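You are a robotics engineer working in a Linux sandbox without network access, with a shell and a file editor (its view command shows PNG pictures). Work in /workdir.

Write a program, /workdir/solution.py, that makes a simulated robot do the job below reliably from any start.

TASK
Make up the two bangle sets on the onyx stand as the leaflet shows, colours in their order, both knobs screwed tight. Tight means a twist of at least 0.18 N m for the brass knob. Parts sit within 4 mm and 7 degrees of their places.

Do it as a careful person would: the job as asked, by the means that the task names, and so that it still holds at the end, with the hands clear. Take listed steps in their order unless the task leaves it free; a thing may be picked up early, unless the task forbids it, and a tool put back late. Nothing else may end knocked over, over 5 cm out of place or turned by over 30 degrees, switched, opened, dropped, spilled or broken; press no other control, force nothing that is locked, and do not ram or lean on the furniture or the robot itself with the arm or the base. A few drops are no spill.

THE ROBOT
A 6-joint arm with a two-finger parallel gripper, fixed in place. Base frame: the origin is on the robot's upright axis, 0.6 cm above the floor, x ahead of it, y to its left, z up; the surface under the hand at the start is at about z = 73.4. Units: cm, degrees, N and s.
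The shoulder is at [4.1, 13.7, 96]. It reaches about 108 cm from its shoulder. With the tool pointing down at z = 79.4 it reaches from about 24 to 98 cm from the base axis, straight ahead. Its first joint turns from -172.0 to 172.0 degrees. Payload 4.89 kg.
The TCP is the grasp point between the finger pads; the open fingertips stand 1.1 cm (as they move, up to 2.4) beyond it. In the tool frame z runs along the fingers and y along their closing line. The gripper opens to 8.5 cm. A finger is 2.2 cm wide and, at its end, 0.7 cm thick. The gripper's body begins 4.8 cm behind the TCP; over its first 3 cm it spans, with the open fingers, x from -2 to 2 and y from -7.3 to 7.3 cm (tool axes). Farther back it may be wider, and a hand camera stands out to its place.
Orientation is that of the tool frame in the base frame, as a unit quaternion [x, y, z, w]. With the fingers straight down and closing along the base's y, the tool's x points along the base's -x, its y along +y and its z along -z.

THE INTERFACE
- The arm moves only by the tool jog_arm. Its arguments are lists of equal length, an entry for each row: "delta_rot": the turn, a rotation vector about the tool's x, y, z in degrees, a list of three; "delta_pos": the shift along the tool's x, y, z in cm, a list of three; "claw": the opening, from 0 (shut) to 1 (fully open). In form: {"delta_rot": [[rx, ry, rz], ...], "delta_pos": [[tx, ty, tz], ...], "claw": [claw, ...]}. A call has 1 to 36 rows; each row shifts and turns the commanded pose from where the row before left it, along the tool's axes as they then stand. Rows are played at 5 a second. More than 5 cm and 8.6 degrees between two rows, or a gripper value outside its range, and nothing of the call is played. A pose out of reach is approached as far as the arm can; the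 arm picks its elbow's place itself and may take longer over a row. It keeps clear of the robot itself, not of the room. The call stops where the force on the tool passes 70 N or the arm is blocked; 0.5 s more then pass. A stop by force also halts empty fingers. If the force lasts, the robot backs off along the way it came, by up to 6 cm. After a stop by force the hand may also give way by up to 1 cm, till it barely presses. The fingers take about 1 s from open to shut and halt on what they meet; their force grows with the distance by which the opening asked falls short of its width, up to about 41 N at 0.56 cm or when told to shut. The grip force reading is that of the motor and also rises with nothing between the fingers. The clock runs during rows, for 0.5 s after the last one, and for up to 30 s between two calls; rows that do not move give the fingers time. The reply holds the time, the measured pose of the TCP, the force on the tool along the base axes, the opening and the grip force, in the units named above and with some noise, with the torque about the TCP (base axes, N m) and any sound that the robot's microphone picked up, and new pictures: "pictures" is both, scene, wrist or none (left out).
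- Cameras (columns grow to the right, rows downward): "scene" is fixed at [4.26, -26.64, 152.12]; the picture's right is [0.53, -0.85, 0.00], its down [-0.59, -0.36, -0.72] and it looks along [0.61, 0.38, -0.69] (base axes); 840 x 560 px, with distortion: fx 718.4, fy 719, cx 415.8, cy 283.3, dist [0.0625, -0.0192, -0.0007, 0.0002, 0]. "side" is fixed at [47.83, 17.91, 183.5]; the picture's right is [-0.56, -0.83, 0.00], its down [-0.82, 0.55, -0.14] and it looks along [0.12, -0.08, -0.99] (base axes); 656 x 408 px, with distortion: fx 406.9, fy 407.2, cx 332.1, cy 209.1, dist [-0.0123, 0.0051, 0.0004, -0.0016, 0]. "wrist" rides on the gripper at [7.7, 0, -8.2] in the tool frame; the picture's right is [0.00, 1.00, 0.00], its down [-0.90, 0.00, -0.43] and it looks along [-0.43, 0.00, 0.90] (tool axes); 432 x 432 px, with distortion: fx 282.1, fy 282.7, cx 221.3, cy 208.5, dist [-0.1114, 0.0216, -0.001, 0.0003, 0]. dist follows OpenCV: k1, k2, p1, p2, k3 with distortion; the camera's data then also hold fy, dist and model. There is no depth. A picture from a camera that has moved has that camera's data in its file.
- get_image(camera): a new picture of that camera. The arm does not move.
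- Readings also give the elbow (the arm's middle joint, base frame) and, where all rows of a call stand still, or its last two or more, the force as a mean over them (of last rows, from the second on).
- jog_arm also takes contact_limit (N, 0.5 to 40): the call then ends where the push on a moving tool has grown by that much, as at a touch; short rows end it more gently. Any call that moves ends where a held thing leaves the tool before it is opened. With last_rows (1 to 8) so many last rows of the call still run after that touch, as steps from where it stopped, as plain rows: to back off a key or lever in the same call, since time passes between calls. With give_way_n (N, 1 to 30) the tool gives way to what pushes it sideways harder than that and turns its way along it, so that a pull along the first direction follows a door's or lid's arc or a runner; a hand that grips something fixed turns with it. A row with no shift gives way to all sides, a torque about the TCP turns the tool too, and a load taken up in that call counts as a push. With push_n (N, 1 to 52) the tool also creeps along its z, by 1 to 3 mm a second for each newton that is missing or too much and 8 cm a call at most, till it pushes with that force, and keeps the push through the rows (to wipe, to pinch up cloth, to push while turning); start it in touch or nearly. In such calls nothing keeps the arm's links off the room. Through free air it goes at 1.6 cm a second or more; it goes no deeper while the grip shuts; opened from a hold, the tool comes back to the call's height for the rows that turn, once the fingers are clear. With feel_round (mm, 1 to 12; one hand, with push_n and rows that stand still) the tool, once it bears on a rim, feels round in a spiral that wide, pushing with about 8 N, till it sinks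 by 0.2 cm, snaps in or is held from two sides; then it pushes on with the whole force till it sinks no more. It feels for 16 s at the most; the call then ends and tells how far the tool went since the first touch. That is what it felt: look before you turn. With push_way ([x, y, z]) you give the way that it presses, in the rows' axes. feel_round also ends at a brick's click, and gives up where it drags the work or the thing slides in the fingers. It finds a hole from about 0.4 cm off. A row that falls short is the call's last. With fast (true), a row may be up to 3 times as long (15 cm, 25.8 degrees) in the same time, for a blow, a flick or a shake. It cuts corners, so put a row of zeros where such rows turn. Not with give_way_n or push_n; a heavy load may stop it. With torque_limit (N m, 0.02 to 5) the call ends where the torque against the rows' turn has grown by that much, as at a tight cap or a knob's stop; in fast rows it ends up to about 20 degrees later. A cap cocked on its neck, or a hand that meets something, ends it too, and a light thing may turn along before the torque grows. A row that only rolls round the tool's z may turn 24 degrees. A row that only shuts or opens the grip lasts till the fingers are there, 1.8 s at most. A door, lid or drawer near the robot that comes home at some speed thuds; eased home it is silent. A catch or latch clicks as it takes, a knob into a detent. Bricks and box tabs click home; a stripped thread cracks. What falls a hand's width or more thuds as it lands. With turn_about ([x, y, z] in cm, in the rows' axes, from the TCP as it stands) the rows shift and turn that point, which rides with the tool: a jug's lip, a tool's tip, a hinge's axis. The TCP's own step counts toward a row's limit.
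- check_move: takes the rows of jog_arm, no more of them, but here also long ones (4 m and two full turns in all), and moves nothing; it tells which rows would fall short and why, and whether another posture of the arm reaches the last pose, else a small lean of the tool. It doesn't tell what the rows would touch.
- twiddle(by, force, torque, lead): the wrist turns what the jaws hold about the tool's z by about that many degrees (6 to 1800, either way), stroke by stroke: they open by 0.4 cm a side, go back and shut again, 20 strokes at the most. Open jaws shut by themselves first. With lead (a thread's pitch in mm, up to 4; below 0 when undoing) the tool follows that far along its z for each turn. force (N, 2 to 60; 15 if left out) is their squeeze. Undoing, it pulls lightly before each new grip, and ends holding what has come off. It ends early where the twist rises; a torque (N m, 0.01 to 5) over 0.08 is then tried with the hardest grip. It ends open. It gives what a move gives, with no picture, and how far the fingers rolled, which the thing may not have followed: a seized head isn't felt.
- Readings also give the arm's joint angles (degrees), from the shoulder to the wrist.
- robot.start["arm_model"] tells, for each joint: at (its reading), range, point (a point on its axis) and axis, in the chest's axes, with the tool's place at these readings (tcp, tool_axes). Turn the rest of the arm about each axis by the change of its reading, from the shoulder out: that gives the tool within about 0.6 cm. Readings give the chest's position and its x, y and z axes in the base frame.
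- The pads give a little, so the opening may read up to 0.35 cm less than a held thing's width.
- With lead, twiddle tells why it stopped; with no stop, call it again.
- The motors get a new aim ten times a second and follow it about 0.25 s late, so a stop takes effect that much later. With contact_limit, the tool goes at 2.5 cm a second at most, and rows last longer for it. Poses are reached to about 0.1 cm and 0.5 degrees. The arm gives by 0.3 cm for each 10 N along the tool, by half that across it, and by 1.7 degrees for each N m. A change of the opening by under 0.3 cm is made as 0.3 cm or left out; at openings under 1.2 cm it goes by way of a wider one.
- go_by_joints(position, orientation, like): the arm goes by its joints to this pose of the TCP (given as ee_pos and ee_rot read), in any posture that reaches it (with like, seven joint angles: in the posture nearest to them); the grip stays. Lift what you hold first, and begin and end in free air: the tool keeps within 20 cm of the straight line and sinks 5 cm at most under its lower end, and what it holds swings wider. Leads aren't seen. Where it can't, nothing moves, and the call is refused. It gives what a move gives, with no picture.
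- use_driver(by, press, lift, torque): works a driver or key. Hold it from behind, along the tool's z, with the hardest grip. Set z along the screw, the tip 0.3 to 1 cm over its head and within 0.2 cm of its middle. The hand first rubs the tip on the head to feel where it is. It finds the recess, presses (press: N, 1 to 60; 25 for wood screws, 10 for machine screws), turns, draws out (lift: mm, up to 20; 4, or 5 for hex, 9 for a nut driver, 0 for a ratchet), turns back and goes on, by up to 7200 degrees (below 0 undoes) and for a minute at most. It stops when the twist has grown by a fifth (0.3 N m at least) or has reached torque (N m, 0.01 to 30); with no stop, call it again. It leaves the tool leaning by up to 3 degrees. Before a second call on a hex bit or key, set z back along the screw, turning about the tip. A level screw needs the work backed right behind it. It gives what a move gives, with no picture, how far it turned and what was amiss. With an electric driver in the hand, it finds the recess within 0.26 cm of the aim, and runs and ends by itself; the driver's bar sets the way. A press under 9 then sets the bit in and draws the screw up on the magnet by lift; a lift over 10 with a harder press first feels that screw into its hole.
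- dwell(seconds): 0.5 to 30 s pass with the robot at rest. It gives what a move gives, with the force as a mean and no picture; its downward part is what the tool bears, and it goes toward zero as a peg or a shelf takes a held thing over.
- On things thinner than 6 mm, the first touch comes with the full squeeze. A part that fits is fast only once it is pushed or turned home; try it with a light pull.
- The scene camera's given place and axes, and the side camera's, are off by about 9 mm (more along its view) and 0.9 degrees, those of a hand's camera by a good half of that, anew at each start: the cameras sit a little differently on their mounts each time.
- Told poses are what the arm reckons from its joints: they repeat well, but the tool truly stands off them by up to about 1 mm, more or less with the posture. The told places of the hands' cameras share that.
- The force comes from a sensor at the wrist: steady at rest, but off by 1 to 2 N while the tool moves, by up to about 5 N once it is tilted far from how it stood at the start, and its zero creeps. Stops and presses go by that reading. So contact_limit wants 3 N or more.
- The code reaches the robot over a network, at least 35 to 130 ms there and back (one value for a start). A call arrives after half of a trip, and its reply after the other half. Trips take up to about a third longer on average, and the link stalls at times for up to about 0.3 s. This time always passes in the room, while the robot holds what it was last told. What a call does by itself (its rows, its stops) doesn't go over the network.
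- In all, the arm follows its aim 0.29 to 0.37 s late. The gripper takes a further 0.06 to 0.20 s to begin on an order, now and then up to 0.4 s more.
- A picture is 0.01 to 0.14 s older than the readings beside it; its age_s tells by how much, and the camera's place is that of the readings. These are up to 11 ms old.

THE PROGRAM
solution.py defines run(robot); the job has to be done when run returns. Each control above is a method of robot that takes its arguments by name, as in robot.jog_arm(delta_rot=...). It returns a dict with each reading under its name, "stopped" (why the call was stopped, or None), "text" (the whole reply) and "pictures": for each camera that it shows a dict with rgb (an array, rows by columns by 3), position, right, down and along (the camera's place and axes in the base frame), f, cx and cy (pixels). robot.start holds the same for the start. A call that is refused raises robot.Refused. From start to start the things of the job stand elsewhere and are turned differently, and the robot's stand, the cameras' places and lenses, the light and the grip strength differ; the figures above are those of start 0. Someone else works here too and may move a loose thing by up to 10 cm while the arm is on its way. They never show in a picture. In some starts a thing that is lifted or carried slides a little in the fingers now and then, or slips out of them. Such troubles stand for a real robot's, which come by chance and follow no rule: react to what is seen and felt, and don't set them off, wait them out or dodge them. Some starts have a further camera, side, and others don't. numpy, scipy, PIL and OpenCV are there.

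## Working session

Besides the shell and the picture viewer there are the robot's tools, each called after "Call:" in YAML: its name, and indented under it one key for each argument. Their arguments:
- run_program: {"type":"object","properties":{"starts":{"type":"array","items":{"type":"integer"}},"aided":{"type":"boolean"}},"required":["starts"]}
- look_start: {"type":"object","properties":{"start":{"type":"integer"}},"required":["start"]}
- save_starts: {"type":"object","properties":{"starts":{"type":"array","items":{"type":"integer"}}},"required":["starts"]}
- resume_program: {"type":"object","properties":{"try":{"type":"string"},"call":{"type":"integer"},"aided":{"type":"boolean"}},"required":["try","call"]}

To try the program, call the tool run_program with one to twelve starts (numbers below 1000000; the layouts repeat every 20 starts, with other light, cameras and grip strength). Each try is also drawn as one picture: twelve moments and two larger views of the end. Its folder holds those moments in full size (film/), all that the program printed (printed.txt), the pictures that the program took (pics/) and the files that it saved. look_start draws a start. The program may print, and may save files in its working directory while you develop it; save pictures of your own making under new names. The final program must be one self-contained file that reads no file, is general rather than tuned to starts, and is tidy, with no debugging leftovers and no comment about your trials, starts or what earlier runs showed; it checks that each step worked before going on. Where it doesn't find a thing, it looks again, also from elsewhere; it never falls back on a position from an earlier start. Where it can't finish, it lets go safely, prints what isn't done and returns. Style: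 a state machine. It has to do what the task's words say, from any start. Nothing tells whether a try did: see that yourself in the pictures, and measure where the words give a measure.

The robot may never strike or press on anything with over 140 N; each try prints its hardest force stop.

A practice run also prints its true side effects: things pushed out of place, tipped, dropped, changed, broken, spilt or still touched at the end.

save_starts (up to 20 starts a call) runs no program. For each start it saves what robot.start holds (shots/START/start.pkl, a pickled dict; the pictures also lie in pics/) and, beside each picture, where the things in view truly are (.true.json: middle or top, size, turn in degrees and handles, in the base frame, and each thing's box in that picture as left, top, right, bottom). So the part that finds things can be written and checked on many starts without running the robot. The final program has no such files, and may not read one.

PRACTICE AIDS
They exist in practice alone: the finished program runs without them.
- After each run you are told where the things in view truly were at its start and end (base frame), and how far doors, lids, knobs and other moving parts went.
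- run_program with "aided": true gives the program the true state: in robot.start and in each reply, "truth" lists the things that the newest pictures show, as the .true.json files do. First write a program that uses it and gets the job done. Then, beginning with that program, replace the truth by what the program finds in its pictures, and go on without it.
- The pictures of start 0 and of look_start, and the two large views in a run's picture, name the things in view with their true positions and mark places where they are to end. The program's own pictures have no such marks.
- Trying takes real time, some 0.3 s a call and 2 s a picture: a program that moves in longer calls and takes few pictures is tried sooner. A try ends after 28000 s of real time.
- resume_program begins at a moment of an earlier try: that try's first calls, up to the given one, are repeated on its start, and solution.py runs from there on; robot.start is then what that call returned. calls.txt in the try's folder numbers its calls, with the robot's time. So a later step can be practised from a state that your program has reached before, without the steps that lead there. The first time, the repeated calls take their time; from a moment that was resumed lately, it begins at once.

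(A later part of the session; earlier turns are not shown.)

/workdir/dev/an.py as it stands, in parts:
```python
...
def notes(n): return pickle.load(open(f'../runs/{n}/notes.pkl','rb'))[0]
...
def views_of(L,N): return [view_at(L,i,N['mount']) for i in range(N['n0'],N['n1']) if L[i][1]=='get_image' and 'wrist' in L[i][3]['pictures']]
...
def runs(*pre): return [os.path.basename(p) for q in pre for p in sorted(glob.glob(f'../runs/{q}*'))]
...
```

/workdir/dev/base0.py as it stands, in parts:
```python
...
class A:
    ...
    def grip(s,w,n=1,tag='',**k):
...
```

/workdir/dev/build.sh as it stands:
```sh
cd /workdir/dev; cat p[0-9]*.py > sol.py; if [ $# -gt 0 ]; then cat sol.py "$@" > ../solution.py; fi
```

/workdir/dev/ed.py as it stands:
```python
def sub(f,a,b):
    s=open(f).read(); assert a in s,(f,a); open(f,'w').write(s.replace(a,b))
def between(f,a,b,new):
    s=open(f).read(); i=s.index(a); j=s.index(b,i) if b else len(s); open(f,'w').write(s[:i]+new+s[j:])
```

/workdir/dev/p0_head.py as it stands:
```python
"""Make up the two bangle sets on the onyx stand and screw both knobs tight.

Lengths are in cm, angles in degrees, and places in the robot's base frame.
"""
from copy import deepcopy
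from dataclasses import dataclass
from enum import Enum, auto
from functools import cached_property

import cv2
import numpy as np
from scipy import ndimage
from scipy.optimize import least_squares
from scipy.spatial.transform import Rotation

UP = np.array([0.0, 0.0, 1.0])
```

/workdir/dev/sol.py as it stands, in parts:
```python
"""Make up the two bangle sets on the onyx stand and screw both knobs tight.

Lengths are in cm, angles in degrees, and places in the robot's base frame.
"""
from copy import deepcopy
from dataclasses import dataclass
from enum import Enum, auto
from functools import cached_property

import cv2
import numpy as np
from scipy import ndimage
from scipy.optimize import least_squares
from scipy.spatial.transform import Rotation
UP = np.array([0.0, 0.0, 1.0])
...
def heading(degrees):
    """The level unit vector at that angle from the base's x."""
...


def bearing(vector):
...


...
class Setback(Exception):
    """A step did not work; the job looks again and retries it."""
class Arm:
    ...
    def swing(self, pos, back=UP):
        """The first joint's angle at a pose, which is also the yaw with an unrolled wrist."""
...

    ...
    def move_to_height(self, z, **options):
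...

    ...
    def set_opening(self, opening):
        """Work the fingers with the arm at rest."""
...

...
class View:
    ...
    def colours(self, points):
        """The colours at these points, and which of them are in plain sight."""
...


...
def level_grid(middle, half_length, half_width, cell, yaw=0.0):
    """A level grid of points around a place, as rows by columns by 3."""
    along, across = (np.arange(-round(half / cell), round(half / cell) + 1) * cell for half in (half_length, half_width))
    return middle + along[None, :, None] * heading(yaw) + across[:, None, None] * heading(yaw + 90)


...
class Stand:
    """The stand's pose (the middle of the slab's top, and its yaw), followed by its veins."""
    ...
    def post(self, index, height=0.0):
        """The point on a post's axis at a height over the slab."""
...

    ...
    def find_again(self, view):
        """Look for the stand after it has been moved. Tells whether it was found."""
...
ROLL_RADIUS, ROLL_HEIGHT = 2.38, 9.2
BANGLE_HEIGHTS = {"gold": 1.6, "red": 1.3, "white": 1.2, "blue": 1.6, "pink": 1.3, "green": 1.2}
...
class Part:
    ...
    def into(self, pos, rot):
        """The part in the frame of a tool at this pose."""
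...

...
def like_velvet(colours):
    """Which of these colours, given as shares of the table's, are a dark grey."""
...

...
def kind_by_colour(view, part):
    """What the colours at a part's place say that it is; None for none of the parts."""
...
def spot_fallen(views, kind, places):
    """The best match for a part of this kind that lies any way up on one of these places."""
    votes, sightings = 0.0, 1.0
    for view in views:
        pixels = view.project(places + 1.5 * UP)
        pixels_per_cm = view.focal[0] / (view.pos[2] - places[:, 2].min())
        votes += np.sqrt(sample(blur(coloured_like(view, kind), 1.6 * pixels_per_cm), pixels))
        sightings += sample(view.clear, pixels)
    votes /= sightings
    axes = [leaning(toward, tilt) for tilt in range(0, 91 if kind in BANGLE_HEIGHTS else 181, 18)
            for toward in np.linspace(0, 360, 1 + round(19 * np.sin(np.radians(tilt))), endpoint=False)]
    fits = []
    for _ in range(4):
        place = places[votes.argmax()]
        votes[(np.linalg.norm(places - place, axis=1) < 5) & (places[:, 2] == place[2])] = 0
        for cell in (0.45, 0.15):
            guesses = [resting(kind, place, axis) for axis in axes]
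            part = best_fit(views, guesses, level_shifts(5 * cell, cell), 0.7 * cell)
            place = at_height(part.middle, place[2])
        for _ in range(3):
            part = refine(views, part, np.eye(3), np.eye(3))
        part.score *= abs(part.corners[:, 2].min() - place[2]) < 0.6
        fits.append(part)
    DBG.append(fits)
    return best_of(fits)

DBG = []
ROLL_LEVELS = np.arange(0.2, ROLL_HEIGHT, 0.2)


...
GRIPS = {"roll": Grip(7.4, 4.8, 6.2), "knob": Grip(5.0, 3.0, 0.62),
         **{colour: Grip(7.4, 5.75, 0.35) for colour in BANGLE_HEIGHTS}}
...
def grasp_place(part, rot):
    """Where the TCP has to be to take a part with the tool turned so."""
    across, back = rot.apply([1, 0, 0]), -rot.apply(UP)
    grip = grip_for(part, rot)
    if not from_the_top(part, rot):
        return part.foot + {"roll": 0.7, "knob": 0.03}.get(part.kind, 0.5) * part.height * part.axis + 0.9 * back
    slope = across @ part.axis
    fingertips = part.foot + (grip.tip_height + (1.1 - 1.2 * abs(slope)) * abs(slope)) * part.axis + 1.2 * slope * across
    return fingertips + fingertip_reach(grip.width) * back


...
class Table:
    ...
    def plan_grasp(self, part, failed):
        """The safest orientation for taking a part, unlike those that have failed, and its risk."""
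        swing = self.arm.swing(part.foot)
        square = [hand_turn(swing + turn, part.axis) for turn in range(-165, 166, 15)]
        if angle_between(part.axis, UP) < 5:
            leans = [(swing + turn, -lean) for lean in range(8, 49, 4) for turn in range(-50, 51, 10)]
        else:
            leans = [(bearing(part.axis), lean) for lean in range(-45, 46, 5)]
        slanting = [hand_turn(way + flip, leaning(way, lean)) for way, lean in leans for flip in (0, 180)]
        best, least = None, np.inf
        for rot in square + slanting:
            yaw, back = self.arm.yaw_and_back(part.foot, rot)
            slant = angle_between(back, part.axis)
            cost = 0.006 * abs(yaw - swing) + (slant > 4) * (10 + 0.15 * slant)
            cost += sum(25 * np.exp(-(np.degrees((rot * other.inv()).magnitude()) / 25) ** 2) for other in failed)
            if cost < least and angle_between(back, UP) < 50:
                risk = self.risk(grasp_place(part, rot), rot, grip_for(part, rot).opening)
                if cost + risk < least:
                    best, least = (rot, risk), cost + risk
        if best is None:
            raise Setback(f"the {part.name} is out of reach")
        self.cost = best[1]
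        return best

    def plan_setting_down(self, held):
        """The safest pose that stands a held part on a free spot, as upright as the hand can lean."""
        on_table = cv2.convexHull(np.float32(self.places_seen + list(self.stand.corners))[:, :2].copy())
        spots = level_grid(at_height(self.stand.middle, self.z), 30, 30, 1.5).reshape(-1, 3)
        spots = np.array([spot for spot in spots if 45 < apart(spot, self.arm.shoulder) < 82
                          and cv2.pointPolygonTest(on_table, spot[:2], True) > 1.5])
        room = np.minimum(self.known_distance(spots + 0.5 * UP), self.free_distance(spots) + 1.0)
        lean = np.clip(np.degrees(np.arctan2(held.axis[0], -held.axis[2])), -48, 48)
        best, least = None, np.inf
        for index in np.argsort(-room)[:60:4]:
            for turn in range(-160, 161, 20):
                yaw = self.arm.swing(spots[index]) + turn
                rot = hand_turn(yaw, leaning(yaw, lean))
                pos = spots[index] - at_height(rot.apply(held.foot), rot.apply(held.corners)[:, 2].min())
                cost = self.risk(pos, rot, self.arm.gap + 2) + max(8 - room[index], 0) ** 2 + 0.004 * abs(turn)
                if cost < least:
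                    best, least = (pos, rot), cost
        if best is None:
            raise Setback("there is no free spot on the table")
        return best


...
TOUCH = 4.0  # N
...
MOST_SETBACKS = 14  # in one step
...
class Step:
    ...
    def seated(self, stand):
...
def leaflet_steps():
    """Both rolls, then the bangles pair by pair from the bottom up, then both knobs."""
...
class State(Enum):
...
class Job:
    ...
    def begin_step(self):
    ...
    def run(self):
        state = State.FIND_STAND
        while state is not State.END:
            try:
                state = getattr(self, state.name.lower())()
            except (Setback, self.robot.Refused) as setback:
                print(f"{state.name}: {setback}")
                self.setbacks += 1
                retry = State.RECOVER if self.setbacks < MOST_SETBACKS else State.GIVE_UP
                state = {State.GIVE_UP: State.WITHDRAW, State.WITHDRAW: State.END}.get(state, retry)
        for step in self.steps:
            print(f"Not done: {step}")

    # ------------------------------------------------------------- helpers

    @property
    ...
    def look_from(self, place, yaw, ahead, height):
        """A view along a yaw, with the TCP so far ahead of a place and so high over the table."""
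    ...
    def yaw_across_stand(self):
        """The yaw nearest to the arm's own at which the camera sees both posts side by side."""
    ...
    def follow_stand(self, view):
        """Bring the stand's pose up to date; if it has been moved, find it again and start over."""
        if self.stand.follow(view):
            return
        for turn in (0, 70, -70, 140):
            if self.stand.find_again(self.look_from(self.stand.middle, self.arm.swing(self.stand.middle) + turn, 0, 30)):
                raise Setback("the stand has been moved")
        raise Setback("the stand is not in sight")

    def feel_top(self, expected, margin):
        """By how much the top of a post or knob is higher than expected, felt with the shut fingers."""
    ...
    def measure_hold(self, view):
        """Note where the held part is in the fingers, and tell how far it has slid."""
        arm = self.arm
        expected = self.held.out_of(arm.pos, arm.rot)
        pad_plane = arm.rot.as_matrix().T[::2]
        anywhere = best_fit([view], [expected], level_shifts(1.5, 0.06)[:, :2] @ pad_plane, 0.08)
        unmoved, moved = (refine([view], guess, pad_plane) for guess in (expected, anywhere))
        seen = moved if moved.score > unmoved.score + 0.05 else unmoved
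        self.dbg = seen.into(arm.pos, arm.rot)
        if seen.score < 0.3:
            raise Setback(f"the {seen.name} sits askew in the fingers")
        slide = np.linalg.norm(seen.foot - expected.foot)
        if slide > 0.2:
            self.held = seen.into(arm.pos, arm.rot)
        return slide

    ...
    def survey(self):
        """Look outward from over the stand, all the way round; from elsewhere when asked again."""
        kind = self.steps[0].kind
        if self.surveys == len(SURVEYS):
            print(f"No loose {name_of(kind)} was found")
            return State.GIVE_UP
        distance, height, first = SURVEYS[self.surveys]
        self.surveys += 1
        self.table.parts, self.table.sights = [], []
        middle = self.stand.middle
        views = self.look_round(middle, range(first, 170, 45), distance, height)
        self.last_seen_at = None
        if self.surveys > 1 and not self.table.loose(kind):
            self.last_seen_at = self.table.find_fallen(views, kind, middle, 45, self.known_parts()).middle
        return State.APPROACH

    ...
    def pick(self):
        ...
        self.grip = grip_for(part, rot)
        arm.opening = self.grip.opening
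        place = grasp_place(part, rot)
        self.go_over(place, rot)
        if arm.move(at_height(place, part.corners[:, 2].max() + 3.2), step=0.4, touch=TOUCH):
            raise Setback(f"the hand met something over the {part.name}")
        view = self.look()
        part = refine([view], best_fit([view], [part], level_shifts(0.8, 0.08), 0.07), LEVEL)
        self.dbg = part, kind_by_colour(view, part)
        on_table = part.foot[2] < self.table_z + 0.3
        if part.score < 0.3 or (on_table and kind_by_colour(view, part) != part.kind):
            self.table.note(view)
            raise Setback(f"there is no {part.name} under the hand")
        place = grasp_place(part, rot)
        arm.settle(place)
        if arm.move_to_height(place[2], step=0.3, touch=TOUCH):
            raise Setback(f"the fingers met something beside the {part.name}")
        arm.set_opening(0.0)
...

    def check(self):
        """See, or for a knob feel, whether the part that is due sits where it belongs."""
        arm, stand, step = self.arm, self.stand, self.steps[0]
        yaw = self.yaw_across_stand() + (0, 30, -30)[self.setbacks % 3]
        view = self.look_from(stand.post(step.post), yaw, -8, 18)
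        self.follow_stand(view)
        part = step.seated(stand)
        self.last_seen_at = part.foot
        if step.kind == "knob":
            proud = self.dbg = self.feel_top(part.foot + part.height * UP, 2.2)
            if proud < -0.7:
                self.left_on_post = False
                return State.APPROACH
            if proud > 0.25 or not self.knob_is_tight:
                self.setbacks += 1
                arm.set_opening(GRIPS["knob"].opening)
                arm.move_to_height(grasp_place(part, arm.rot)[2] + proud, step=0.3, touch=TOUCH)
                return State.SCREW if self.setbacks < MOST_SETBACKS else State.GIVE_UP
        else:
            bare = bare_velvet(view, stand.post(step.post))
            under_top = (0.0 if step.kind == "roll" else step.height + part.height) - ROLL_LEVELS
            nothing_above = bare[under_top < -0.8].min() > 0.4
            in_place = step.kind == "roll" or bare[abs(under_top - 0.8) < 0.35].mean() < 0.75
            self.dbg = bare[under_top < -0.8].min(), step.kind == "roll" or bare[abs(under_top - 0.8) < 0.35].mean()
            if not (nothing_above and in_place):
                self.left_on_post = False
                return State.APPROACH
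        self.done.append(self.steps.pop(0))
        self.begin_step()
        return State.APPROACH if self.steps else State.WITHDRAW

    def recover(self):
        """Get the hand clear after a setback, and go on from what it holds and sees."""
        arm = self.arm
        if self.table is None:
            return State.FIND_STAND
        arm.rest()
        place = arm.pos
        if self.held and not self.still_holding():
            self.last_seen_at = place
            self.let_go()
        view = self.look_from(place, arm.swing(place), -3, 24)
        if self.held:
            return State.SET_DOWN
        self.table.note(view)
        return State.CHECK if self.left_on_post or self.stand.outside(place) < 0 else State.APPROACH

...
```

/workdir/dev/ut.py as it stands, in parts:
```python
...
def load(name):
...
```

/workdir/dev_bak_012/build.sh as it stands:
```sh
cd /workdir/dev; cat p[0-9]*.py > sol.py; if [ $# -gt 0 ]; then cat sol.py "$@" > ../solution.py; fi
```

```bash
cd /workdir && python - <<'E'
import pickle,glob,numpy as np
from scipy.spatial.transform import Rotation as R
np.set_printoptions(precision=2,suppress=True,linewidth=200)
for f in sorted(glob.glob('shots/*/start.pkl'),key=lambda f:int(f.split('/')[1])):
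    s=pickle.load(open(f,'rb')); w=s['pictures']['wrist']; r=R.from_quat(s['ee_rot'])
    print(f.split('/')[1],list(s['pictures']),w['rgb'].shape[:2],round(w['f']),w.get('model'),np.array(w.get('dist'))[:2],r.inv().apply(np.array(w['position'])-s['ee_pos']),r.inv().apply(w['along']),np.array(s['ee_pos']).round())
E
```

```text
0 ['scene', 'wrist', 'side'] (432, 432) 282 radial [-0.11  0.02] [ 7.66 -0.07 -8.08] [-0.43 -0.    0.9 ] [ 52.  20. 100.]
1 ['scene', 'wrist', 'side'] (432, 432) 282 radial [-0.11  0.02] [ 7.68 -0.06 -8.08] [-0.43 -0.    0.9 ] [ 54.  -3. 108.]
2 ['scene', 'wrist', 'side'] (432, 432) 282 radial [-0.11  0.02] [ 7.67 -0.09 -8.1 ] [-0.43  0.    0.9 ] [ 43. -38. 101.]
3 ['scene', 'wrist', 'side'] (432, 432) 282 radial [-0.11  0.02] [ 7.67 -0.05 -8.06] [-0.43  0.    0.9 ] [ 29. -39. 101.]
4 ['scene', 'wrist', 'side'] (432, 432) 282 radial [-0.11  0.02] [ 7.68 -0.08 -8.06] [-0.43 -0.    0.9 ] [ 32. -46. 104.]
5 ['scene', 'wrist', 'side'] (432, 432) 282 radial [-0.11  0.02] [ 7.68 -0.07 -8.08] [-0.43  0.    0.9 ] [ 51.  16. 107.]
6 ['scene', 'wrist', 'side'] (432, 432) 282 radial [-0.11  0.02] [ 7.71 -0.08 -8.06] [-0.43 -0.    0.9 ] [ 56.  -4. 108.]
7 ['scene', 'wrist', 'side'] (432, 432) 282 radial [-0.11  0.02] [ 7.67 -0.08 -8.07] [-0.43 -0.    0.9 ] [  3. -56.  99.]
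8 ['scene', 'wrist', 'side'] (432, 432) 282 radial [-0.11  0.02] [ 7.66 -0.05 -8.07] [-0.43  0.    0.9 ] [ 56.  12. 109.]
9 ['scene', 'wrist', 'side'] (432, 432) 282 radial [-0.11  0.02] [ 7.65 -0.09 -8.02] [-0.43 -0.    0.9 ] [ 34.  33. 109.]
10 ['scene', 'wrist', 'side'] (432, 432) 282 radial [-0.11  0.02] [ 7.67 -0.09 -8.05] [-0.43 -0.    0.9 ] [ 60.  -2. 108.]
11 ['scene', 'wrist', 'side'] (432, 432) 282 radial [-0.11  0.02] [ 7.69 -0.05 -8.07] [-0.43 -0.    0.9 ] [ 11. -44. 104.]
12 ['scene', 'wrist', 'side'] (432, 432) 282 radial [-0.11  0.02] [ 7.7  -0.05 -8.08] [-0.43  0.    0.9 ] [ 52. -31. 102.]
13 ['scene', 'wrist', 'side'] (432, 432) 282 radial [-0.11  0.02] [ 7.81 -0.05 -8.  ] [-0.43  0.    0.9 ] [ 57. -13.  98.]
14 ['scene', 'wrist', 'side'] (432, 432) 282 radial [-0.11  0.02] [ 7.69 -0.06 -8.1 ] [-0.43 -0.    0.9 ] [ 39. -23.  99.]
15 ['scene', 'wrist', 'side'] (432, 432) 282 radial [-0.11  0.02] [ 7.68 -0.05 -8.08] [-0.43  0.    0.9 ] [ 55. -10. 108.]
16 ['scene', 'wrist', 'side'] (432, 432) 282 radial [-0.11  0.02] [ 7.71 -0.03 -8.07] [-0.43  0.    0.9 ] [ 38. -50. 103.]
17 ['scene', 'wrist', 'side'] (432, 432) 282 radial [-0.11  0.02] [ 7.69 -0.05 -8.07] [-0.43  0.    0.9 ] [ 55.  10. 103.]
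18 ['scene', 'wrist', 'side'] (432, 432) 282 radial [-0.11  0.02] [ 7.69 -0.07 -8.1 ] [-0.43  0.    0.9 ] [ 61.  -9. 102.]
19 ['scene', 'wrist', 'side'] (432, 432) 282 radial [-0.11  0.02] [ 7.68 -0.07 -8.09] [-0.43 -0.    0.9 ] [ 54.   2. 100.]
90120 ['scene', 'wrist', 'side'] (432, 432) 282 radial [-0.11  0.02] [ 7.68 -0.09 -8.04] [-0.43  0.    0.9 ] [ 47. -24. 108.]
189019 ['scene', 'wrist', 'side'] (432, 432) 282 radial [-0.11  0.02] [ 7.67 -0.07 -8.07] [-0.43 -0.    0.9 ] [ 56.   3. 109.]
278908 ['scene', 'wrist', 'side'] (432, 432) 282 radial [-0.11  0.02] [ 7.69 -0.04 -8.08] [-0.43 -0.    0.9 ] [ 57.  -2. 104.]
367897 ['scene', 'wrist', 'side'] (432, 432) 282 radial [-0.11  0.02] [ 7.71 -0.05 -8.07] [-0.43 -0.    0.9 ] [ 51. -34.  99.]
456786 ['scene', 'wrist', 'side'] (432, 432) 282 radial [-0.11  0.02] [ 7.68 -0.08 -8.06] [-0.43  0.    0.9 ] [ 56.  -3. 104.]
545675 ['scene', 'wrist', 'side'] (432, 432) 282 radial [-0.11  0.02] [ 7.66 -0.07 -8.11] [-0.43  0.    0.9 ] [ 16. -58. 106.]
634564 ['scene', 'wrist', 'side'] (432, 432) 282 radial [-0.11  0.02] [ 7.69 -0.09 -8.1 ] [-0.43 -0.    0.9 ] [ 30. -43. 102.]
723453 ['scene', 'wrist', 'side'] (432, 432) 282 radial [-0.11  0.02] [ 7.68 -0.08 -8.06] [-0.43 -0.    0.9 ] [ 42. -16. 106.]
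812342 ['scene', 'wrist', 'side'] (432, 432) 282 radial [-0.11  0.02] [ 7.64 -0.06 -8.1 ] [-0.43 -0.    0.9 ] [ 35. -43. 106.]
900001 ['scene', 'wrist', 'side'] (432, 432) 282 radial [-0.11  0.02] [ 7.7  -0.06 -8.07] [-0.43 -0.    0.9 ] [ 43. -38. 108.]
```

```bash
cd /workdir/dev && python - <<'E'
from ed import *
sub('p5_spot.py','    DBG.append(fits)\n','')
sub('p5_spot.py','\nDBG = []\n','\n\n')
sub('p6_table.py','        self.cost = best[1]\n','')
sub('p7_job.py','        self.dbg = seen.into(arm.pos, arm.rot)\n','')
sub('p7_job.py','        self.dbg = part, kind_by_colour(view, part)\n','')
between('p7_job.py','    def check(self):','    def recover','''    def check(self):
        """See, or for a knob feel, whether the part that is due sits where it belongs."""
        arm, step = self.arm, self.steps[0]
        yaw = self.yaw_across_stand() + (0, 30, -30)[self.setbacks % 3]
        view = self.look_from(self.stand.post(step.post), yaw, -8, 18)
        self.follow_stand(view)
        part = step.seated(self.stand)
        if step.kind == "knob":
            proud = self.feel_top(part.foot + part.height * UP, 2.2)
            in_place = proud > -0.7
            if in_place and (proud > 0.25 or not self.knob_is_tight):
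                print("CHECK: the knob is not yet screwed home")
                self.setbacks += 1
                arm.set_opening(GRIPS["knob"].opening)
                arm.move_to_height(grasp_place(part, arm.rot)[2] + proud, step=0.3, touch=TOUCH)
                return State.SCREW if self.setbacks < MOST_SETBACKS else State.GIVE_UP
        else:
            stack_height = 0.0 if step.kind == "roll" else step.height + part.height
            in_place = shows_stack(view, self.stand.post(step.post), stack_height)
        if not in_place:
            print(f"CHECK: there is no {step}")
            self.last_seen_at, self.left_on_post = part.foot, False
            return State.APPROACH
        print(f"Done: {step}")
        self.done.append(self.steps.pop(0))
        self.begin_step()
        return State.APPROACH if self.steps else State.WITHDRAW

''')
between('p5_spot.py','ROLL_LEVELS =',None,'''def shows_stack(view, foot, height):
    """Whether a roll stands here that is covered by bangles up to this height, and bare above it."""
    levels = np.arange(0.2, ROLL_HEIGHT, 0.2)
    facing = bearing(view.pos - foot)
    near_side = ROLL_RADIUS * np.array([heading(facing + turn) for turn in range(-40, 41, 4)])
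    rgb, _ = view.colours(foot + near_side + levels[:, None, None] * UP)
    bare = like_velvet(rgb / view.white).mean(axis=1)
    covered_below = height == 0 or bare[abs(height - 0.8 - levels) < 0.35].mean() < 0.75
    return covered_below and bare[levels > height + 0.75].min() > 0.4
''')
sub('p6_table.py','''                          and cv2.pointPolygonTest(on_table, spot[:2], True) > 1.5])
''','''                          and cv2.pointPolygonTest(on_table, spot[:2], True) > 1.5])
        if not len(spots):
            raise Setback("there is no free spot on the table")
''')
sub('p7_job.py','''        print(f"Done: {step}")
''','')
sub('p7_job.py','''        for step in self.steps:
            print(f"Not done: {step}")
''','''        for step in self.steps:
            print(f"Not done: {step}")
        if not self.steps:
            print("Both sets are made up, and both knobs are tight")
''')
E
sh build.sh; awk 'length>120{print FILENAME": "FNR": "length}' p[0-9]*.py; python -m pyflakes sol.py 2>&1 | head; grep -n -i "dbg\|truth\|pickle\|open(" sol.py; python -c "
import sol,numpy as np
l=np.arange(0.2,9.2,.2); print(l[l>8.2+.75], l[8.2-l<-.8], [ (s.height+sol.BANGLE_HEIGHTS.get(s.kind,0)) for s in sol.leaflet_steps()])"
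```

```text
p2_view.py: 97: 121
p6_table.py: 43: 121
p7_job.py: 140: 121
python3.13: No module named pyflakes
[9.] [9.] [0.0, 0.0, 1.6, 1.6, 2.9000000000000004, 2.9000000000000004, 4.1000000000000005, 4.1000000000000005, 5.3, 5.3, 6.6, 6.6, 8.2, 8.2, 9.200000000000001, 9.200000000000001]
```

```bash
cd /workdir/dev && python - <<'E'
from ed import *
sub('p2_view.py','''    along, across = (np.arange(-round(half / cell), round(half / cell) + 1) * cell for half in (half_length, half_width))
''','''    counts = round(half_length / cell), round(half_width / cell)
    along, across = (np.arange(-count, count + 1) * cell for count in counts)
''')
sub('p6_table.py','''    slope = across @ part.axis
    fingertips = part.foot + (grip.tip_height + (1.1 - 1.2 * abs(slope)) * abs(slope)) * part.axis + 1.2 * slope * across
''','''    # Slanting fingers reach past the axis, and keep their lower corner at the usual height.
    slope = across @ part.axis
    height = grip.tip_height + (1.1 - 1.2 * abs(slope)) * abs(slope)
    fingertips = part.foot + height * part.axis + 1.2 * slope * across
''')
sub('p7_job.py','''        for turn in (0, 70, -70, 140):
            if self.stand.find_again(self.look_from(self.stand.middle, self.arm.swing(self.stand.middle) + turn, 0, 30)):
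''','''        middle = self.stand.middle
        for turn in (0, 70, -70, 140):
            if self.stand.find_again(self.look_from(middle, self.arm.swing(middle) + turn, 0, 30)):
''')
between('p0_head.py','"""Make up','from copy','''"""Make up the two bangle sets on the onyx stand and screw both knobs tight.

The job is a state machine. Its main line, with the last five states once for each part, is

    FIND_STAND > MEASURE_STAND > SURVEY > APPROACH > PICK > FIT > SCREW (knobs only) > CHECK

A step that fails leads to RECOVER. From there a lost part is looked for (SEARCH, SURVEY) and
a badly held one is stood on the table to be taken anew (SET_DOWN). All ends in WITHDRAW, by
way of GIVE_UP where the job cannot be finished.

Lengths are in cm, angles in degrees, and places in the robot's base frame.
"""
''')
E
sh build.sh; cat > t26.py <<'E'
from an import *
st=leaflet_steps(); c=np.zeros(4,int)
for n in runs('011','012'):
    L=load(n)
    for N in notes(n):
        a,k=N['tag'].split(); k=int(k)
        if a=='check' and k<14:
            v=views_of(L,N)[0]; S=Stand(*N['stand']); s=st[k]; top=lambda s:s.height+BANGLE_HEIGHTS.get(s.kind,0)
            c+=[1,shows_stack(v,S.post(s.post),top(s)), k>=2 and shows_stack(v,S.post(s.post),top(st[k-2])), k<12 and shows_stack(v,S.post(s.post),top(st[k+2]))]
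print(c)
E
python t26.py; cp sol.py ../solution.py; cp sol.py ../solution_v1.py; wc ../solution.py
```

```text
[168 168   9   1]
 1439  8182 68045 ../solution.py
```

```bash
cd /workdir/dev && cat > t26.py <<'E'
from an import *
st=leaflet_steps(); P=[];Q=[]
for n in runs('009','010','011','012'):
    L=load(n)
    for N in notes(n):
        a,k=N['tag'].split(); k=int(k)
        if a=='check' and k<14:
            v=views_of(L,N)[0]; S=Stand(*N['stand']); s=st[k]; top=lambda s:s.height+BANGLE_HEIGHTS.get(s.kind,0); foot=S.post(s.post)
            levels = np.arange(0.2, ROLL_HEIGHT, 0.2); facing = bearing(v.pos - foot)
            near_side = ROLL_RADIUS * np.array([heading(facing + turn) for turn in range(-40, 41, 4)])
            rgb, _ = v.colours(foot + near_side + levels[:, None, None] * UP)
            bare = like_velvet(rgb / v.white).mean(axis=1)
            if k>=2: P.append((round(float(bare[abs(top(s)-.8-levels)<.35].mean()),2),n,k))
            if k<12: Q.append((round(float(bare[abs(top(st[k+2])-.8-levels)<.35].mean()),2),n,k))
print(sorted(P)[-5:]); print(sorted(Q)[:8])
E
python t26.py
```

```text
[(0.24, '012_start12', 13), (0.25, '010_start7', 6), (0.27, '010_start1', 13), (0.29, '012_start16', 13), (0.32, '012_start16', 3)]
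[(0.55, '010_start6', 5), (0.58, '010_start6', 4), (0.65, '010_start1', 4), (0.74, '011_start9', 4), (0.77, '009_start0', 4), (0.77, '011_start10', 5), (0.77, '011_start5', 4), (0.77, '011_start5', 5)]
```

```bash
cd /workdir/dev && sed -i 's/< 0.35\].mean() < 0.75/< 0.35].mean() < 0.6/' p5_spot.py && sh build.sh && cp sol.py ../solution.py && cp sol.py ../solution_v1.py && grep -n "covered_below =" ../solution.py
```

```text
829:    covered_below = height == 0 or bare[abs(height - 0.8 - levels) < 0.35].mean() < 0.6
```

Call:
run_program:
  starts: [101,202,303,408,500,607]
  aided: false

```text
start 101: the program ran to its end; ended at 1507 s after 651 calls; force stops 0; side effects: none; picture: runs/016_start101/film.png
truly, at the start (base frame, cm): onyx bangle stand middle [64.4, -34.1, 81.2], turned -131.0 degrees; velvet roll middle [83.4, -20.2, 79.4], turned 129.0 degrees; gold stone bangle middle [85.1, -9.3, 75.6], turned 154.0 degrees; red stone bangle middle [71.8, -16.4, 75.5], turned 20.0 degrees; white stone bangle middle [102.1, -37.6, 75.4], turned 73.0 degrees; white stone bangle middle [101.6, -22.2, 75.4], turned -163.0 degrees; red stone bangle middle [80.1, -0.6, 75.5], turned 21.0 degrees; gold stone bangle middle [86.6, -33.6, 75.6], turned -37.0 degrees; velvet roll middle [54.0, -49.5, 79.4], turned 51.0 degrees; blue stone bangle middle [36.2, -60.2, 75.6], turned -50.0 degrees; pink stone bangle middle [65.7, -58.9, 75.5], turned -54.0 degrees; green stone bangle middle [25.3, -51.1, 75.4], turned -131.0 degrees; green stone bangle middle [45.1, -34.6, 75.4], turned 108.0 degrees; pink stone bangle middle [55.4, -70.6, 75.5], turned -48.0 degrees; blue stone bangle middle [46.2, -56.3, 75.6], turned -130.0 degrees; brass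 knob middle [76.1, -41.4, 76.1], turned 126.0 degrees
truly, at the end (base frame, cm): onyx bangle stand middle [64.3, -34.1, 81.2], turned -131.0 degrees; velvet roll middle [60.5, -38.5, 81.8], turned 113.0 degrees; gold stone bangle middle [68.1, -29.7, 84.6], turned 114.0 degrees; red stone bangle middle [68.2, -29.7, 83.1], turned -11.0 degrees; white stone bangle middle [68.1, -29.7, 80.7], turned 51.0 degrees; white stone bangle middle [68.2, -29.7, 81.9], turned 177.0 degrees; red stone bangle middle [68.2, -29.8, 79.4], turned -41.0 degrees; gold stone bangle middle [68.2, -29.7, 78.0], turned -33.0 degrees; velvet roll middle [68.1, -29.7, 81.8], turned 67.0 degrees; blue stone bangle middle [60.6, -38.5, 84.6], turned -15.0 degrees; pink stone bangle middle [60.6, -38.5, 79.4], turned -57.0 degrees; green stone bangle middle [60.6, -38.6, 81.9], turned -73.0 degrees; green stone bangle middle [60.6, -38.6, 80.7], turned -71.0 degrees; pink stone bangle middle [60.6, -38.5, 83.1], turned -25.0 degrees; blue stone bangle middle [60.6, -38.5, 78.0], turned -93.0 degrees; brass knob middle [60.6, -38.5, 87.7], turned 91.0 degrees
SCREW: the knob did not tighten
CHECK: there is no knob at 9.2 cm on the left post
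APPROACH: the knob is not where it was seen
Both sets are made up, and both knobs are tight

start 202: the program ran to its end; ended at 1145 s after 507 calls; force stops 0; side effects: none; picture: runs/016_start202/film.png
truly, at the start (base frame, cm): onyx bangle stand middle [38.1, -62.5, 81.4], turned -155.0 degrees; velvet roll middle [61.2, -62.2, 79.6], turned -15.0 degrees; gold stone bangle middle [68.1, -48.9, 75.8], turned -65.0 degrees; red stone bangle middle [49.5, -45.7, 75.6], turned -68.0 degrees; white stone bangle middle [64.7, -35.3, 75.6], turned -104.0 degrees; white stone bangle middle [37.4, -43.4, 75.6], turned 25.0 degrees; red stone bangle middle [45.4, -35.5, 75.6], turned 11.0 degrees; gold stone bangle middle [58.1, -52.6, 75.8], turned 65.0 degrees; velvet roll middle [26.9, -85.6, 79.6], turned -155.0 degrees; blue stone bangle middle [17.7, -51.3, 75.8], turned -37.0 degrees; pink stone bangle middle [45.6, -74.4, 75.6], turned 126.0 degrees; green stone bangle middle [29.9, -52.4, 75.6], turned 80.0 degrees; green stone bangle middle [4.6, -75.5, 75.6], turned -130.0 degrees; pink stone bangle middle [6.6, -85.2, 75.6], turned -71.0 degrees; blue stone bangle middle [17.3, -70.7, 75.8], turned -152.0 degrees; brass knob middle [36.8, -77.8, 76.3], turned 148.0 degrees
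truly, at the end (base frame, cm): onyx bangle stand middle [38.1, -62.5, 81.4], turned -155.0 degrees; velvet roll middle [32.8, -64.9, 82.0], turned -8.0 degrees; gold stone bangle middle [43.3, -60.1, 84.7], turned -83.0 degrees; red stone bangle middle [43.3, -60.1, 79.6], turned -74.0 degrees; white stone bangle middle [43.3, -60.0, 82.0], turned -142.0 degrees; white stone bangle middle [43.4, -60.0, 80.8], turned 29.0 degrees; red stone bangle middle [43.4, -60.1, 83.3], turned 2.0 degrees; gold stone bangle middle [43.3, -60.2, 78.2], turned 57.0 degrees; velvet roll middle [43.3, -60.1, 82.0], turned -105.0 degrees; blue stone bangle middle [32.9, -65.0, 84.7], turned 124.0 degrees; pink stone bangle middle [32.9, -65.0, 79.6], turned 115.0 degrees; green stone bangle middle [32.9, -65.0, 82.0], turned 123.0 degrees; green stone bangle middle [32.8, -65.0, 80.8], turned -65.0 degrees; pink stone bangle middle [32.9, -65.0, 83.3], turned -38.0 degrees; blue stone bangle middle [32.8, -64.9, 78.1], turned -125.0 degrees; brass knob middle [32.8, -64.9, 87.9], turned -67.0 degrees
Both sets are made up, and both knobs are tight

start 303: the program ran to its end; ended at 1325 s after 615 calls; force stops 0; side effects: none; picture: runs/016_start303/film.png
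truly, at the start (base frame, cm): onyx bangle stand middle [43.9, -54.4, 79.5], turned -151.0 degrees; velvet roll middle [56.7, -44.3, 77.7], turned 17.0 degrees; gold stone bangle middle [85.4, -61.9, 73.9], turned -65.0 degrees; red stone bangle middle [42.3, -40.5, 73.7], turned -171.0 degrees; white stone bangle middle [76.2, -35.9, 73.7], turned 120.0 degrees; white stone bangle middle [49.8, -33.6, 73.7], turned -45.0 degrees; red stone bangle middle [62.5, -29.1, 73.7], turned -111.0 degrees; gold stone bangle middle [55.9, -63.4, 73.9], turned 175.0 degrees; velvet roll middle [27.2, -93.3, 77.7], turned -12.0 degrees; blue stone bangle middle [17.5, -52.2, 73.9], turned 129.0 degrees; pink stone bangle middle [46.9, -68.3, 73.7], turned 50.0 degrees; green stone bangle middle [27.5, -47.4, 73.7], turned 23.0 degrees; green stone bangle middle [27.0, -57.0, 73.7], turned 29.0 degrees; pink stone bangle middle [25.6, -68.2, 73.7], turned -57.0 degrees; blue stone bangle middle [19.2, -60.7, 73.9], turned -58.0 degrees; brass knob middle [65.9, -61.6, 74.4], turned -78.0 degrees
truly, at the end (base frame, cm): onyx bangle stand middle [43.9, -54.4, 79.5], turned -151.0 degrees; velvet roll middle [49.0, -51.6, 80.1], turned 24.0 degrees; gold stone bangle middle [49.0, -51.6, 82.8], turned -70.0 degrees; red stone bangle middle [49.0, -51.6, 81.4], turned 71.0 degrees; white stone bangle middle [49.1, -51.7, 79.0], turned 37.0 degrees; white stone bangle middle [49.0, -51.6, 80.1], turned 156.0 degrees; red stone bangle middle [49.2, -51.6, 77.7], turned -179.0 degrees; gold stone bangle middle [49.0, -51.6, 76.3], turned -125.0 degrees; velvet roll middle [38.9, -57.2, 80.1], turned -9.0 degrees; blue stone bangle middle [38.9, -57.3, 82.8], turned -35.0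 degrees; pink stone bangle middle [38.9, -57.3, 81.4], turned 72.0 degrees; green stone bangle middle [38.9, -57.3, 80.1], turned 168.0 degrees; green stone bangle middle [38.9, -57.4, 78.9], turned -9.0 degrees; pink stone bangle middle [38.7, -57.1, 77.7], turned -35.0 degrees; blue stone bangle middle [38.9, -57.2, 76.3], turned 0.0 degrees; brass knob middle [38.9, -57.2, 86.0], turned -83.0 degrees
SET_DOWN: stopped in row 2: the held thing left the tool; the commanded pose is now the measured one
Both sets are made up, and both knobs are tight

start 408: the program ran to its end; ended at 1198 s after 521 calls; force stops 0; side effects: none; picture: runs/016_start408/film.png
truly, at the start (base frame, cm): onyx bangle stand middle [58.1, -27.2, 79.6], turned -29.0 degrees; velvet roll middle [80.3, -24.8, 77.8], turned -93.0 degrees; gold stone bangle middle [79.0, 3.8, 74.0], turned -58.0 degrees; red stone bangle middle [60.3, -8.4, 73.9], turned -113.0 degrees; white stone bangle middle [89.1, -5.2, 73.8], turned -122.0 degrees; white stone bangle middle [92.6, -19.7, 73.8], turned 133.0 degrees; red stone bangle middle [73.1, -7.4, 73.9], turned 20.0 degrees; gold stone bangle middle [79.0, -40.2, 74.0], turned -65.0 degrees; velvet roll middle [53.3, -46.0, 77.8], turned -171.0 degrees; blue stone bangle middle [34.8, -41.5, 74.0], turned 106.0 degrees; pink stone bangle middle [69.2, -46.2, 73.9], turned 179.0 degrees; green stone bangle middle [40.1, -29.7, 73.8], turned -1.0 degrees; green stone bangle middle [50.3, -57.0, 73.8], turned 167.0 degrees; pink stone bangle middle [37.4, -60.2, 73.9], turned -60.0 degrees; blue stone bangle middle [47.6, -34.4, 74.0], turned 55.0 degrees; brass knob middle [66.2, -15.6, 74.5], turned -60.0 degrees
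truly, at the end (base frame, cm): onyx bangle stand middle [58.1, -27.2, 79.6], turned -29.0 degrees; velvet roll middle [53.0, -24.5, 80.2], turned -153.0 degrees; gold stone bangle middle [53.0, -24.5, 83.0], turned 175.0 degrees; red stone bangle middle [53.0, -24.6, 81.5], turned -165.0 degrees; white stone bangle middle [53.0, -24.5, 80.3], turned 42.0 degrees; white stone bangle middle [53.0, -24.5, 79.1], turned 35.0 degrees; red stone bangle middle [53.1, -24.6, 77.9], turned -81.0 degrees; gold stone bangle middle [53.0, -24.5, 76.4], turned -143.0 degrees; velvet roll middle [63.1, -30.1, 80.2], turned 125.0 degrees; blue stone bangle middle [63.0, -30.1, 76.4], turned 134.0 degrees; pink stone bangle middle [63.2, -30.0, 77.8], turned 90.0 degrees; green stone bangle middle [63.2, -30.1, 80.3], turned 87.0 degrees; green stone bangle middle [63.1, -30.1, 79.1], turned 112.0 degrees; pink stone bangle middle [63.1, -30.1, 81.5], turned -60.0 degrees; blue stone bangle middle [63.1, -30.1, 83.0], turned -99.0 degrees; brass knob middle [53.0, -24.4, 86.1], turned -167.0 degrees
Both sets are made up, and both knobs are tight

start 500: the program ran to its end; ended at 1176 s after 502 calls; force stops 0; side effects: none; picture: runs/016_start500/film.png
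truly, at the start (base frame, cm): onyx bangle stand middle [69.7, 6.7, 80.4], turned -100.0 degrees; velvet roll middle [87.4, 25.8, 78.6], turned -174.0 degrees; gold stone bangle middle [76.0, 26.1, 74.8], turned -94.0 degrees; red stone bangle middle [59.1, 28.8, 74.6], turned 146.0 degrees; white stone bangle middle [68.4, 28.8, 74.6], turned 5.0 degrees; white stone bangle middle [54.4, 6.3, 74.6], turned -113.0 degrees; red stone bangle middle [63.5, 47.1, 74.6], turned 155.0 degrees; gold stone bangle middle [74.7, 43.1, 74.8], turned 26.0 degrees; velvet roll middle [85.1, 0.9, 78.6], turned 98.0 degrees; blue stone bangle middle [74.0, -24.7, 74.8], turned 93.0 degrees; pink stone bangle middle [64.7, -20.1, 74.6], turned -112.0 degrees; green stone bangle middle [83.4, -11.7, 74.6], turned 138.0 degrees; green stone bangle middle [73.9, -12.0, 74.6], turned -91.0 degrees; pink stone bangle middle [83.1, -25.2, 74.6], turned -26.0 degrees; blue stone bangle middle [54.6, -15.2, 74.8], turned 77.0 degrees; brass knob middle [83.6, 14.7, 75.3], turned 46.0 degrees
truly, at the end (base frame, cm): onyx bangle stand middle [69.7, 6.7, 80.4], turned -100.0 degrees; velvet roll middle [68.7, 0.9, 81.0], turned -163.0 degrees; gold stone bangle middle [70.8, 12.4, 77.2], turned -111.0 degrees; red stone bangle middle [70.7, 12.3, 82.3], turned 91.0 degrees; white stone bangle middle [70.7, 12.5, 79.8], turned -18.0 degrees; white stone bangle middle [70.8, 12.4, 81.0], turned 6.0 degrees; red stone bangle middle [70.8, 12.4, 78.6], turned 100.0 degrees; gold stone bangle middle [70.7, 12.4, 83.7], turned -9.0 degrees; velvet roll middle [70.7, 12.4, 81.0], turned 97.0 degrees; blue stone bangle middle [68.7, 0.9, 77.2], turned 118.0 degrees; pink stone bangle middle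 [68.8, 1.0, 78.6], turned -93.0 degrees; green stone bangle middle [68.8, 1.0, 79.8], turned 130.0 degrees; green stone bangle middle [68.8, 0.9, 81.0], turned -80.0 degrees; pink stone bangle middle [68.8, 1.0, 82.3], turned -10.0 degrees; blue stone bangle middle [68.7, 0.9, 83.7], turned -140.0 degrees; brass knob middle [70.7, 12.4, 86.9], turned 49.0 degrees
Both sets are made up, and both knobs are tight

start 607: the program ran to its end; ended at 1125 s after 507 calls; force stops 0; side effects: none; picture: runs/016_start607/film.png
truly, at the start (base frame, cm): onyx bangle stand middle [50.5, -49.8, 80.9], turned -83.0 degrees; velvet roll middle [72.4, -15.9, 79.1], turned 151.0 degrees; gold stone bangle middle [60.1, -9.7, 75.3], turned -77.0 degrees; red stone bangle middle [46.2, -25.0, 75.1], turned 16.0 degrees; white stone bangle middle [80.3, -36.0, 75.1], turned 171.0 degrees; white stone bangle middle [36.5, -33.9, 75.1], turned 23.0 degrees; red stone bangle middle [51.3, -18.1, 75.1], turned 135.0 degrees; gold stone bangle middle [59.7, -27.3, 75.3], turned 57.0 degrees; velvet roll middle [31.0, -78.2, 79.1], turned -178.0 degrees; blue stone bangle middle [11.6, -62.1, 75.3], turned 143.0 degrees; pink stone bangle middle [38.1, -63.9, 75.1], turned 173.0 degrees; green stone bangle middle [17.5, -51.7, 75.1], turned -82.0 degrees; green stone bangle middle [31.8, -42.2, 75.1], turned -138.0 degrees; pink stone bangle middle [26.6, -66.2, 75.1], turned 40.0 degrees; blue stone bangle middle [28.3, -55.4, 75.3], turned 37.0 degrees; brass knob middle [70.3, -39.4, 75.8], turned 159.0 degrees
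truly, at the end (base frame, cm): onyx bangle stand middle [50.5, -49.8, 80.9], turned -83.0 degrees; velvet roll middle [51.3, -55.6, 81.5], turned 108.0 degrees; gold stone bangle middle [49.8, -44.0, 84.2], turned 0.0 degrees; red stone bangle middle [49.8, -44.1, 79.1], turned 84.0 degrees; white stone bangle middle [49.7, -44.0, 81.5], turned -177.0 degrees; white stone bangle middle [49.9, -44.1, 80.4], turned -130.0 degrees; red stone bangle middle [49.9, -44.0, 82.8], turned 135.0 degrees; gold stone bangle middle [49.9, -44.0, 77.7], turned 106.0 degrees; velvet roll middle [49.8, -44.0, 81.5], turned -89.0 degrees; blue stone bangle middle [51.2, -55.6, 84.2], turned -52.0 degrees; pink stone bangle middle [51.4, -55.7, 79.1], turned -93.0 degrees; green stone bangle middle [51.2, -55.6, 81.5], turned 153.0 degrees; green stone bangle middle [51.3, -55.6, 80.3], turned 80.0 degrees; pink stone bangle middle [51.2, -55.6, 82.8], turned 131.0 degrees; blue stone bangle middle [51.3, -55.5, 77.7], turned 109.0 degrees; brass knob middle [51.3, -55.6, 87.4], turned -164.0 degrees
Both sets are made up, and both knobs are tight
```

```bash
cd /workdir; cmp solution.py solution_v1.py && echo same; ls runs/016_start101 runs/016_start101/pics | head -12; grep -n "twiddle" runs/016_start101/calls.txt | cut -c1-220; echo; grep -n -B8 -m1 "twiddle" runs/016_start101/calls.txt | cut -c1-220; cat shots/8/pics/000_scene.true.json | head -c 1500
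```

```text
same
runs/016_start101:
calls.txt
film
film.png
pics
printed.txt
solution.py

runs/016_start101/pics:
000_scene.json
000_scene.png
000_side.json
466:466 813.8 s twiddle
596:596 1117.2 s twiddle
598:598 1160.2 s twiddle
600:600 1203.5 s twiddle
602:602 1247.1 s twiddle
604:604 1261.8 s twiddle
633:633 1347.2 s twiddle
635:635 1391.3 s twiddle
637:637 1434.5 s twiddle
639:639 1479.3 s twiddle
641:641 1493.7 s twiddle

458-458 781.0 s jog_arm
459-459 782.9 s jog_arm
460-460 785.1 s jog_arm
461-461 786.2 s dwell
462-462 786.3 s get_image
463-463 787.3 s jog_arm
464-464 789.5 s jog_arm
465-465 791.8 s jog_arm
466:466 813.8 s twiddle
{"time_s": 0.0, "things": [{"name": "onyx bangle stand", "centre": [58.1, -27.2, 80.4], "size": [22.0, 10.5, 12.8], "yaw": -29.0, "tilt": 0, "foot_top_z": [74.0, 86.8], "box": [356, 245, 472, 310]}, {"name": "velvet roll", "centre": [80.3, -24.8, 78.6], "size": [4.8, 4.7, 9.2], "yaw": -93.0, "tilt": 0, "foot_top_z": [74.0, 83.2], "box": [292, 308, 327, 358]}, {"name": "gold stone bangle", "centre": [79.0, 3.8, 74.8], "size": [5.9, 5.7, 1.6], "yaw": -58.0, "tilt": 0, "foot_top_z": [74.0, 75.6], "box": [375, 461, 414, 503]}, {"name": "red stone bangle", "centre": [60.3, -8.4, 74.7], "size": [5.9, 5.7, 1.3], "yaw": -113.0, "tilt": 0, "foot_top_z": [74.0, 75.3], "box": [438, 351, 472, 384]}, {"name": "white stone bangle", "centre": [89.1, -5.2, 74.6], "size": [5.9, 5.7, 1.2], "yaw": -122.0, "tilt": 0, "foot_top_z": [74.0, 75.2], "box": [290, 444, 329, 484]}, {"name": "white stone bangle", "centre": [92.6, -19.7, 74.6], "size": [5.9, 5.7, 1.2], "yaw": 133.0, "tilt": 0, "foot_top_z": [74.0, 75.2], "box": [238, 382, 275, 417]}, {"name": "red stone bangle", "centre": [73.1, -7.4, 74.7], "size": [5.9, 5.7, 1.3], "yaw": 20.0, "tilt": 0, "foot_top_z":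 [74.0, 75.3], "box": [377, 388, 412, 422]}, {"name": "gold stone bangle", "centre": [79.0, -40.2, 74.8], "size": [5.9, 5.7, 1.6], "yaw": -65.0, "tilt": 0, "foot_top_z": [74.0, 75.6], "box": [273, 269, 304, 297]}, {"name": "velvet roll", "centre": [53.3, -46.0, 78.6], "size": [4.8, 4.7, 9.2], "yaw": -171.0, "tilt": 0, "foot_top_z": [74.0, 8
```

Call:
look_start:
  start: 408

```text
time_s: 0.0
ee_pos: [54.2, 14.25, 106.91]
ee_rot: [0.0, 1.0, 0.001, -0.001]
force: [0.0, 0.0, 0.0]
moment: [0.0, 0.0, 0.0]
finger_gap: 8.53
grip_force: 0.0
joint angles: [1.0, 0.0, 0.0, 100.9, 100.8, 89.9, 1.0]
elbow: [5.99, 0.71, 138.49]
chest position: [0.0, 0.01, 96.01]
chest axes: [[1.0, 0.0002, 0.0], [-0.0002, 1.0, 0.0], [0.0, 0.0, 1.0]]
pictures: runs/017_start408/pics/000_scene.png, runs/017_start408/pics/000_wrist.png, runs/017_start408/pics/000_side.png
```

View /workdir/runs/017_start408/pics/000_scene.png

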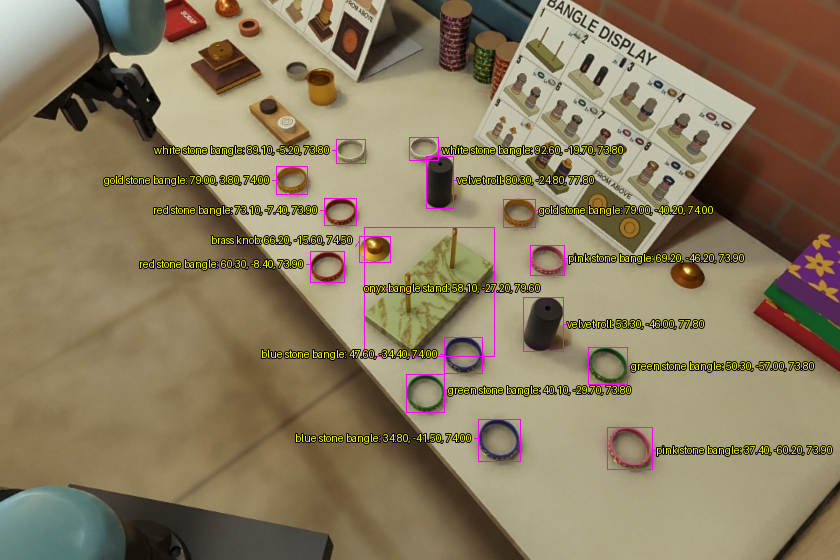

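```bash
cd /workdir && ls runs/016_start101/pics | wc -l; ls runs/016_start101/pics | tail -5; grep -c get_image runs/016_start101/calls.txt; head -466 runs/016_start101/calls.txt | grep -c get_image; sed -n 440,482p runs/016_start101/calls.txt | tr '\n' ';'; ls runs/016_start101/pics/*.json | sed -n 80p | xargs cat
```

```text
238
679_wrist.png
687_wrist.json
687_wrist.png
705_wrist.json
705_wrist.png
116
84
440 754.1 s jog_arm;441 755.1 s jog_arm;442 756.4 s jog_arm;443 757.8 s jog_arm;444 759.0 s jog_arm;445 760.1 s jog_arm;446 761.2 s dwell;447 761.3 s get_image;448 763.4 s jog_arm;449 764.5 s dwell;450 764.5 s get_image;451 766.4 s jog_arm;452 767.5 s dwell;453 774.4 s jog_arm;454 775.6 s dwell;455 775.7 s get_image;456 776.7 s jog_arm;457 779.4 s jog_arm;458 781.0 s jog_arm;459 782.9 s jog_arm;460 785.1 s jog_arm;461 786.2 s dwell;462 786.3 s get_image;463 787.3 s jog_arm;464 789.5 s jog_arm;465 791.8 s jog_arm;466 813.8 s twiddle;467 814.9 s dwell;468 815.9 s jog_arm;469 817.4 s jog_arm;470 818.5 s dwell;471 818.6 s get_image;472 820.2 s jog_arm;473 821.4 s dwell;474 821.5 s get_image;475 823.1 s jog_arm;476 824.2 s dwell;477 825.1 s jog_arm;478 829.8 s jog_arm;479 830.8 s jog_arm;480 832.4 s jog_arm;481 837.0 s jog_arm;482 838.1 s dwell;{"position": [56.18, -19.51, 100.78], "right": [0.6523, 0.758, 0.0031], "down": [0.6828, -0.5893, 0.4319], "along": [0.3291, -0.2796, -0.9019], "f": 282.1, "cx": 221.3, "cy": 208.5, "fy": 282.7, "dist": [-0.1114, 0.0216, -0.001, 0.0003, 0], "model": "radial", "age_s": 0.037}
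```

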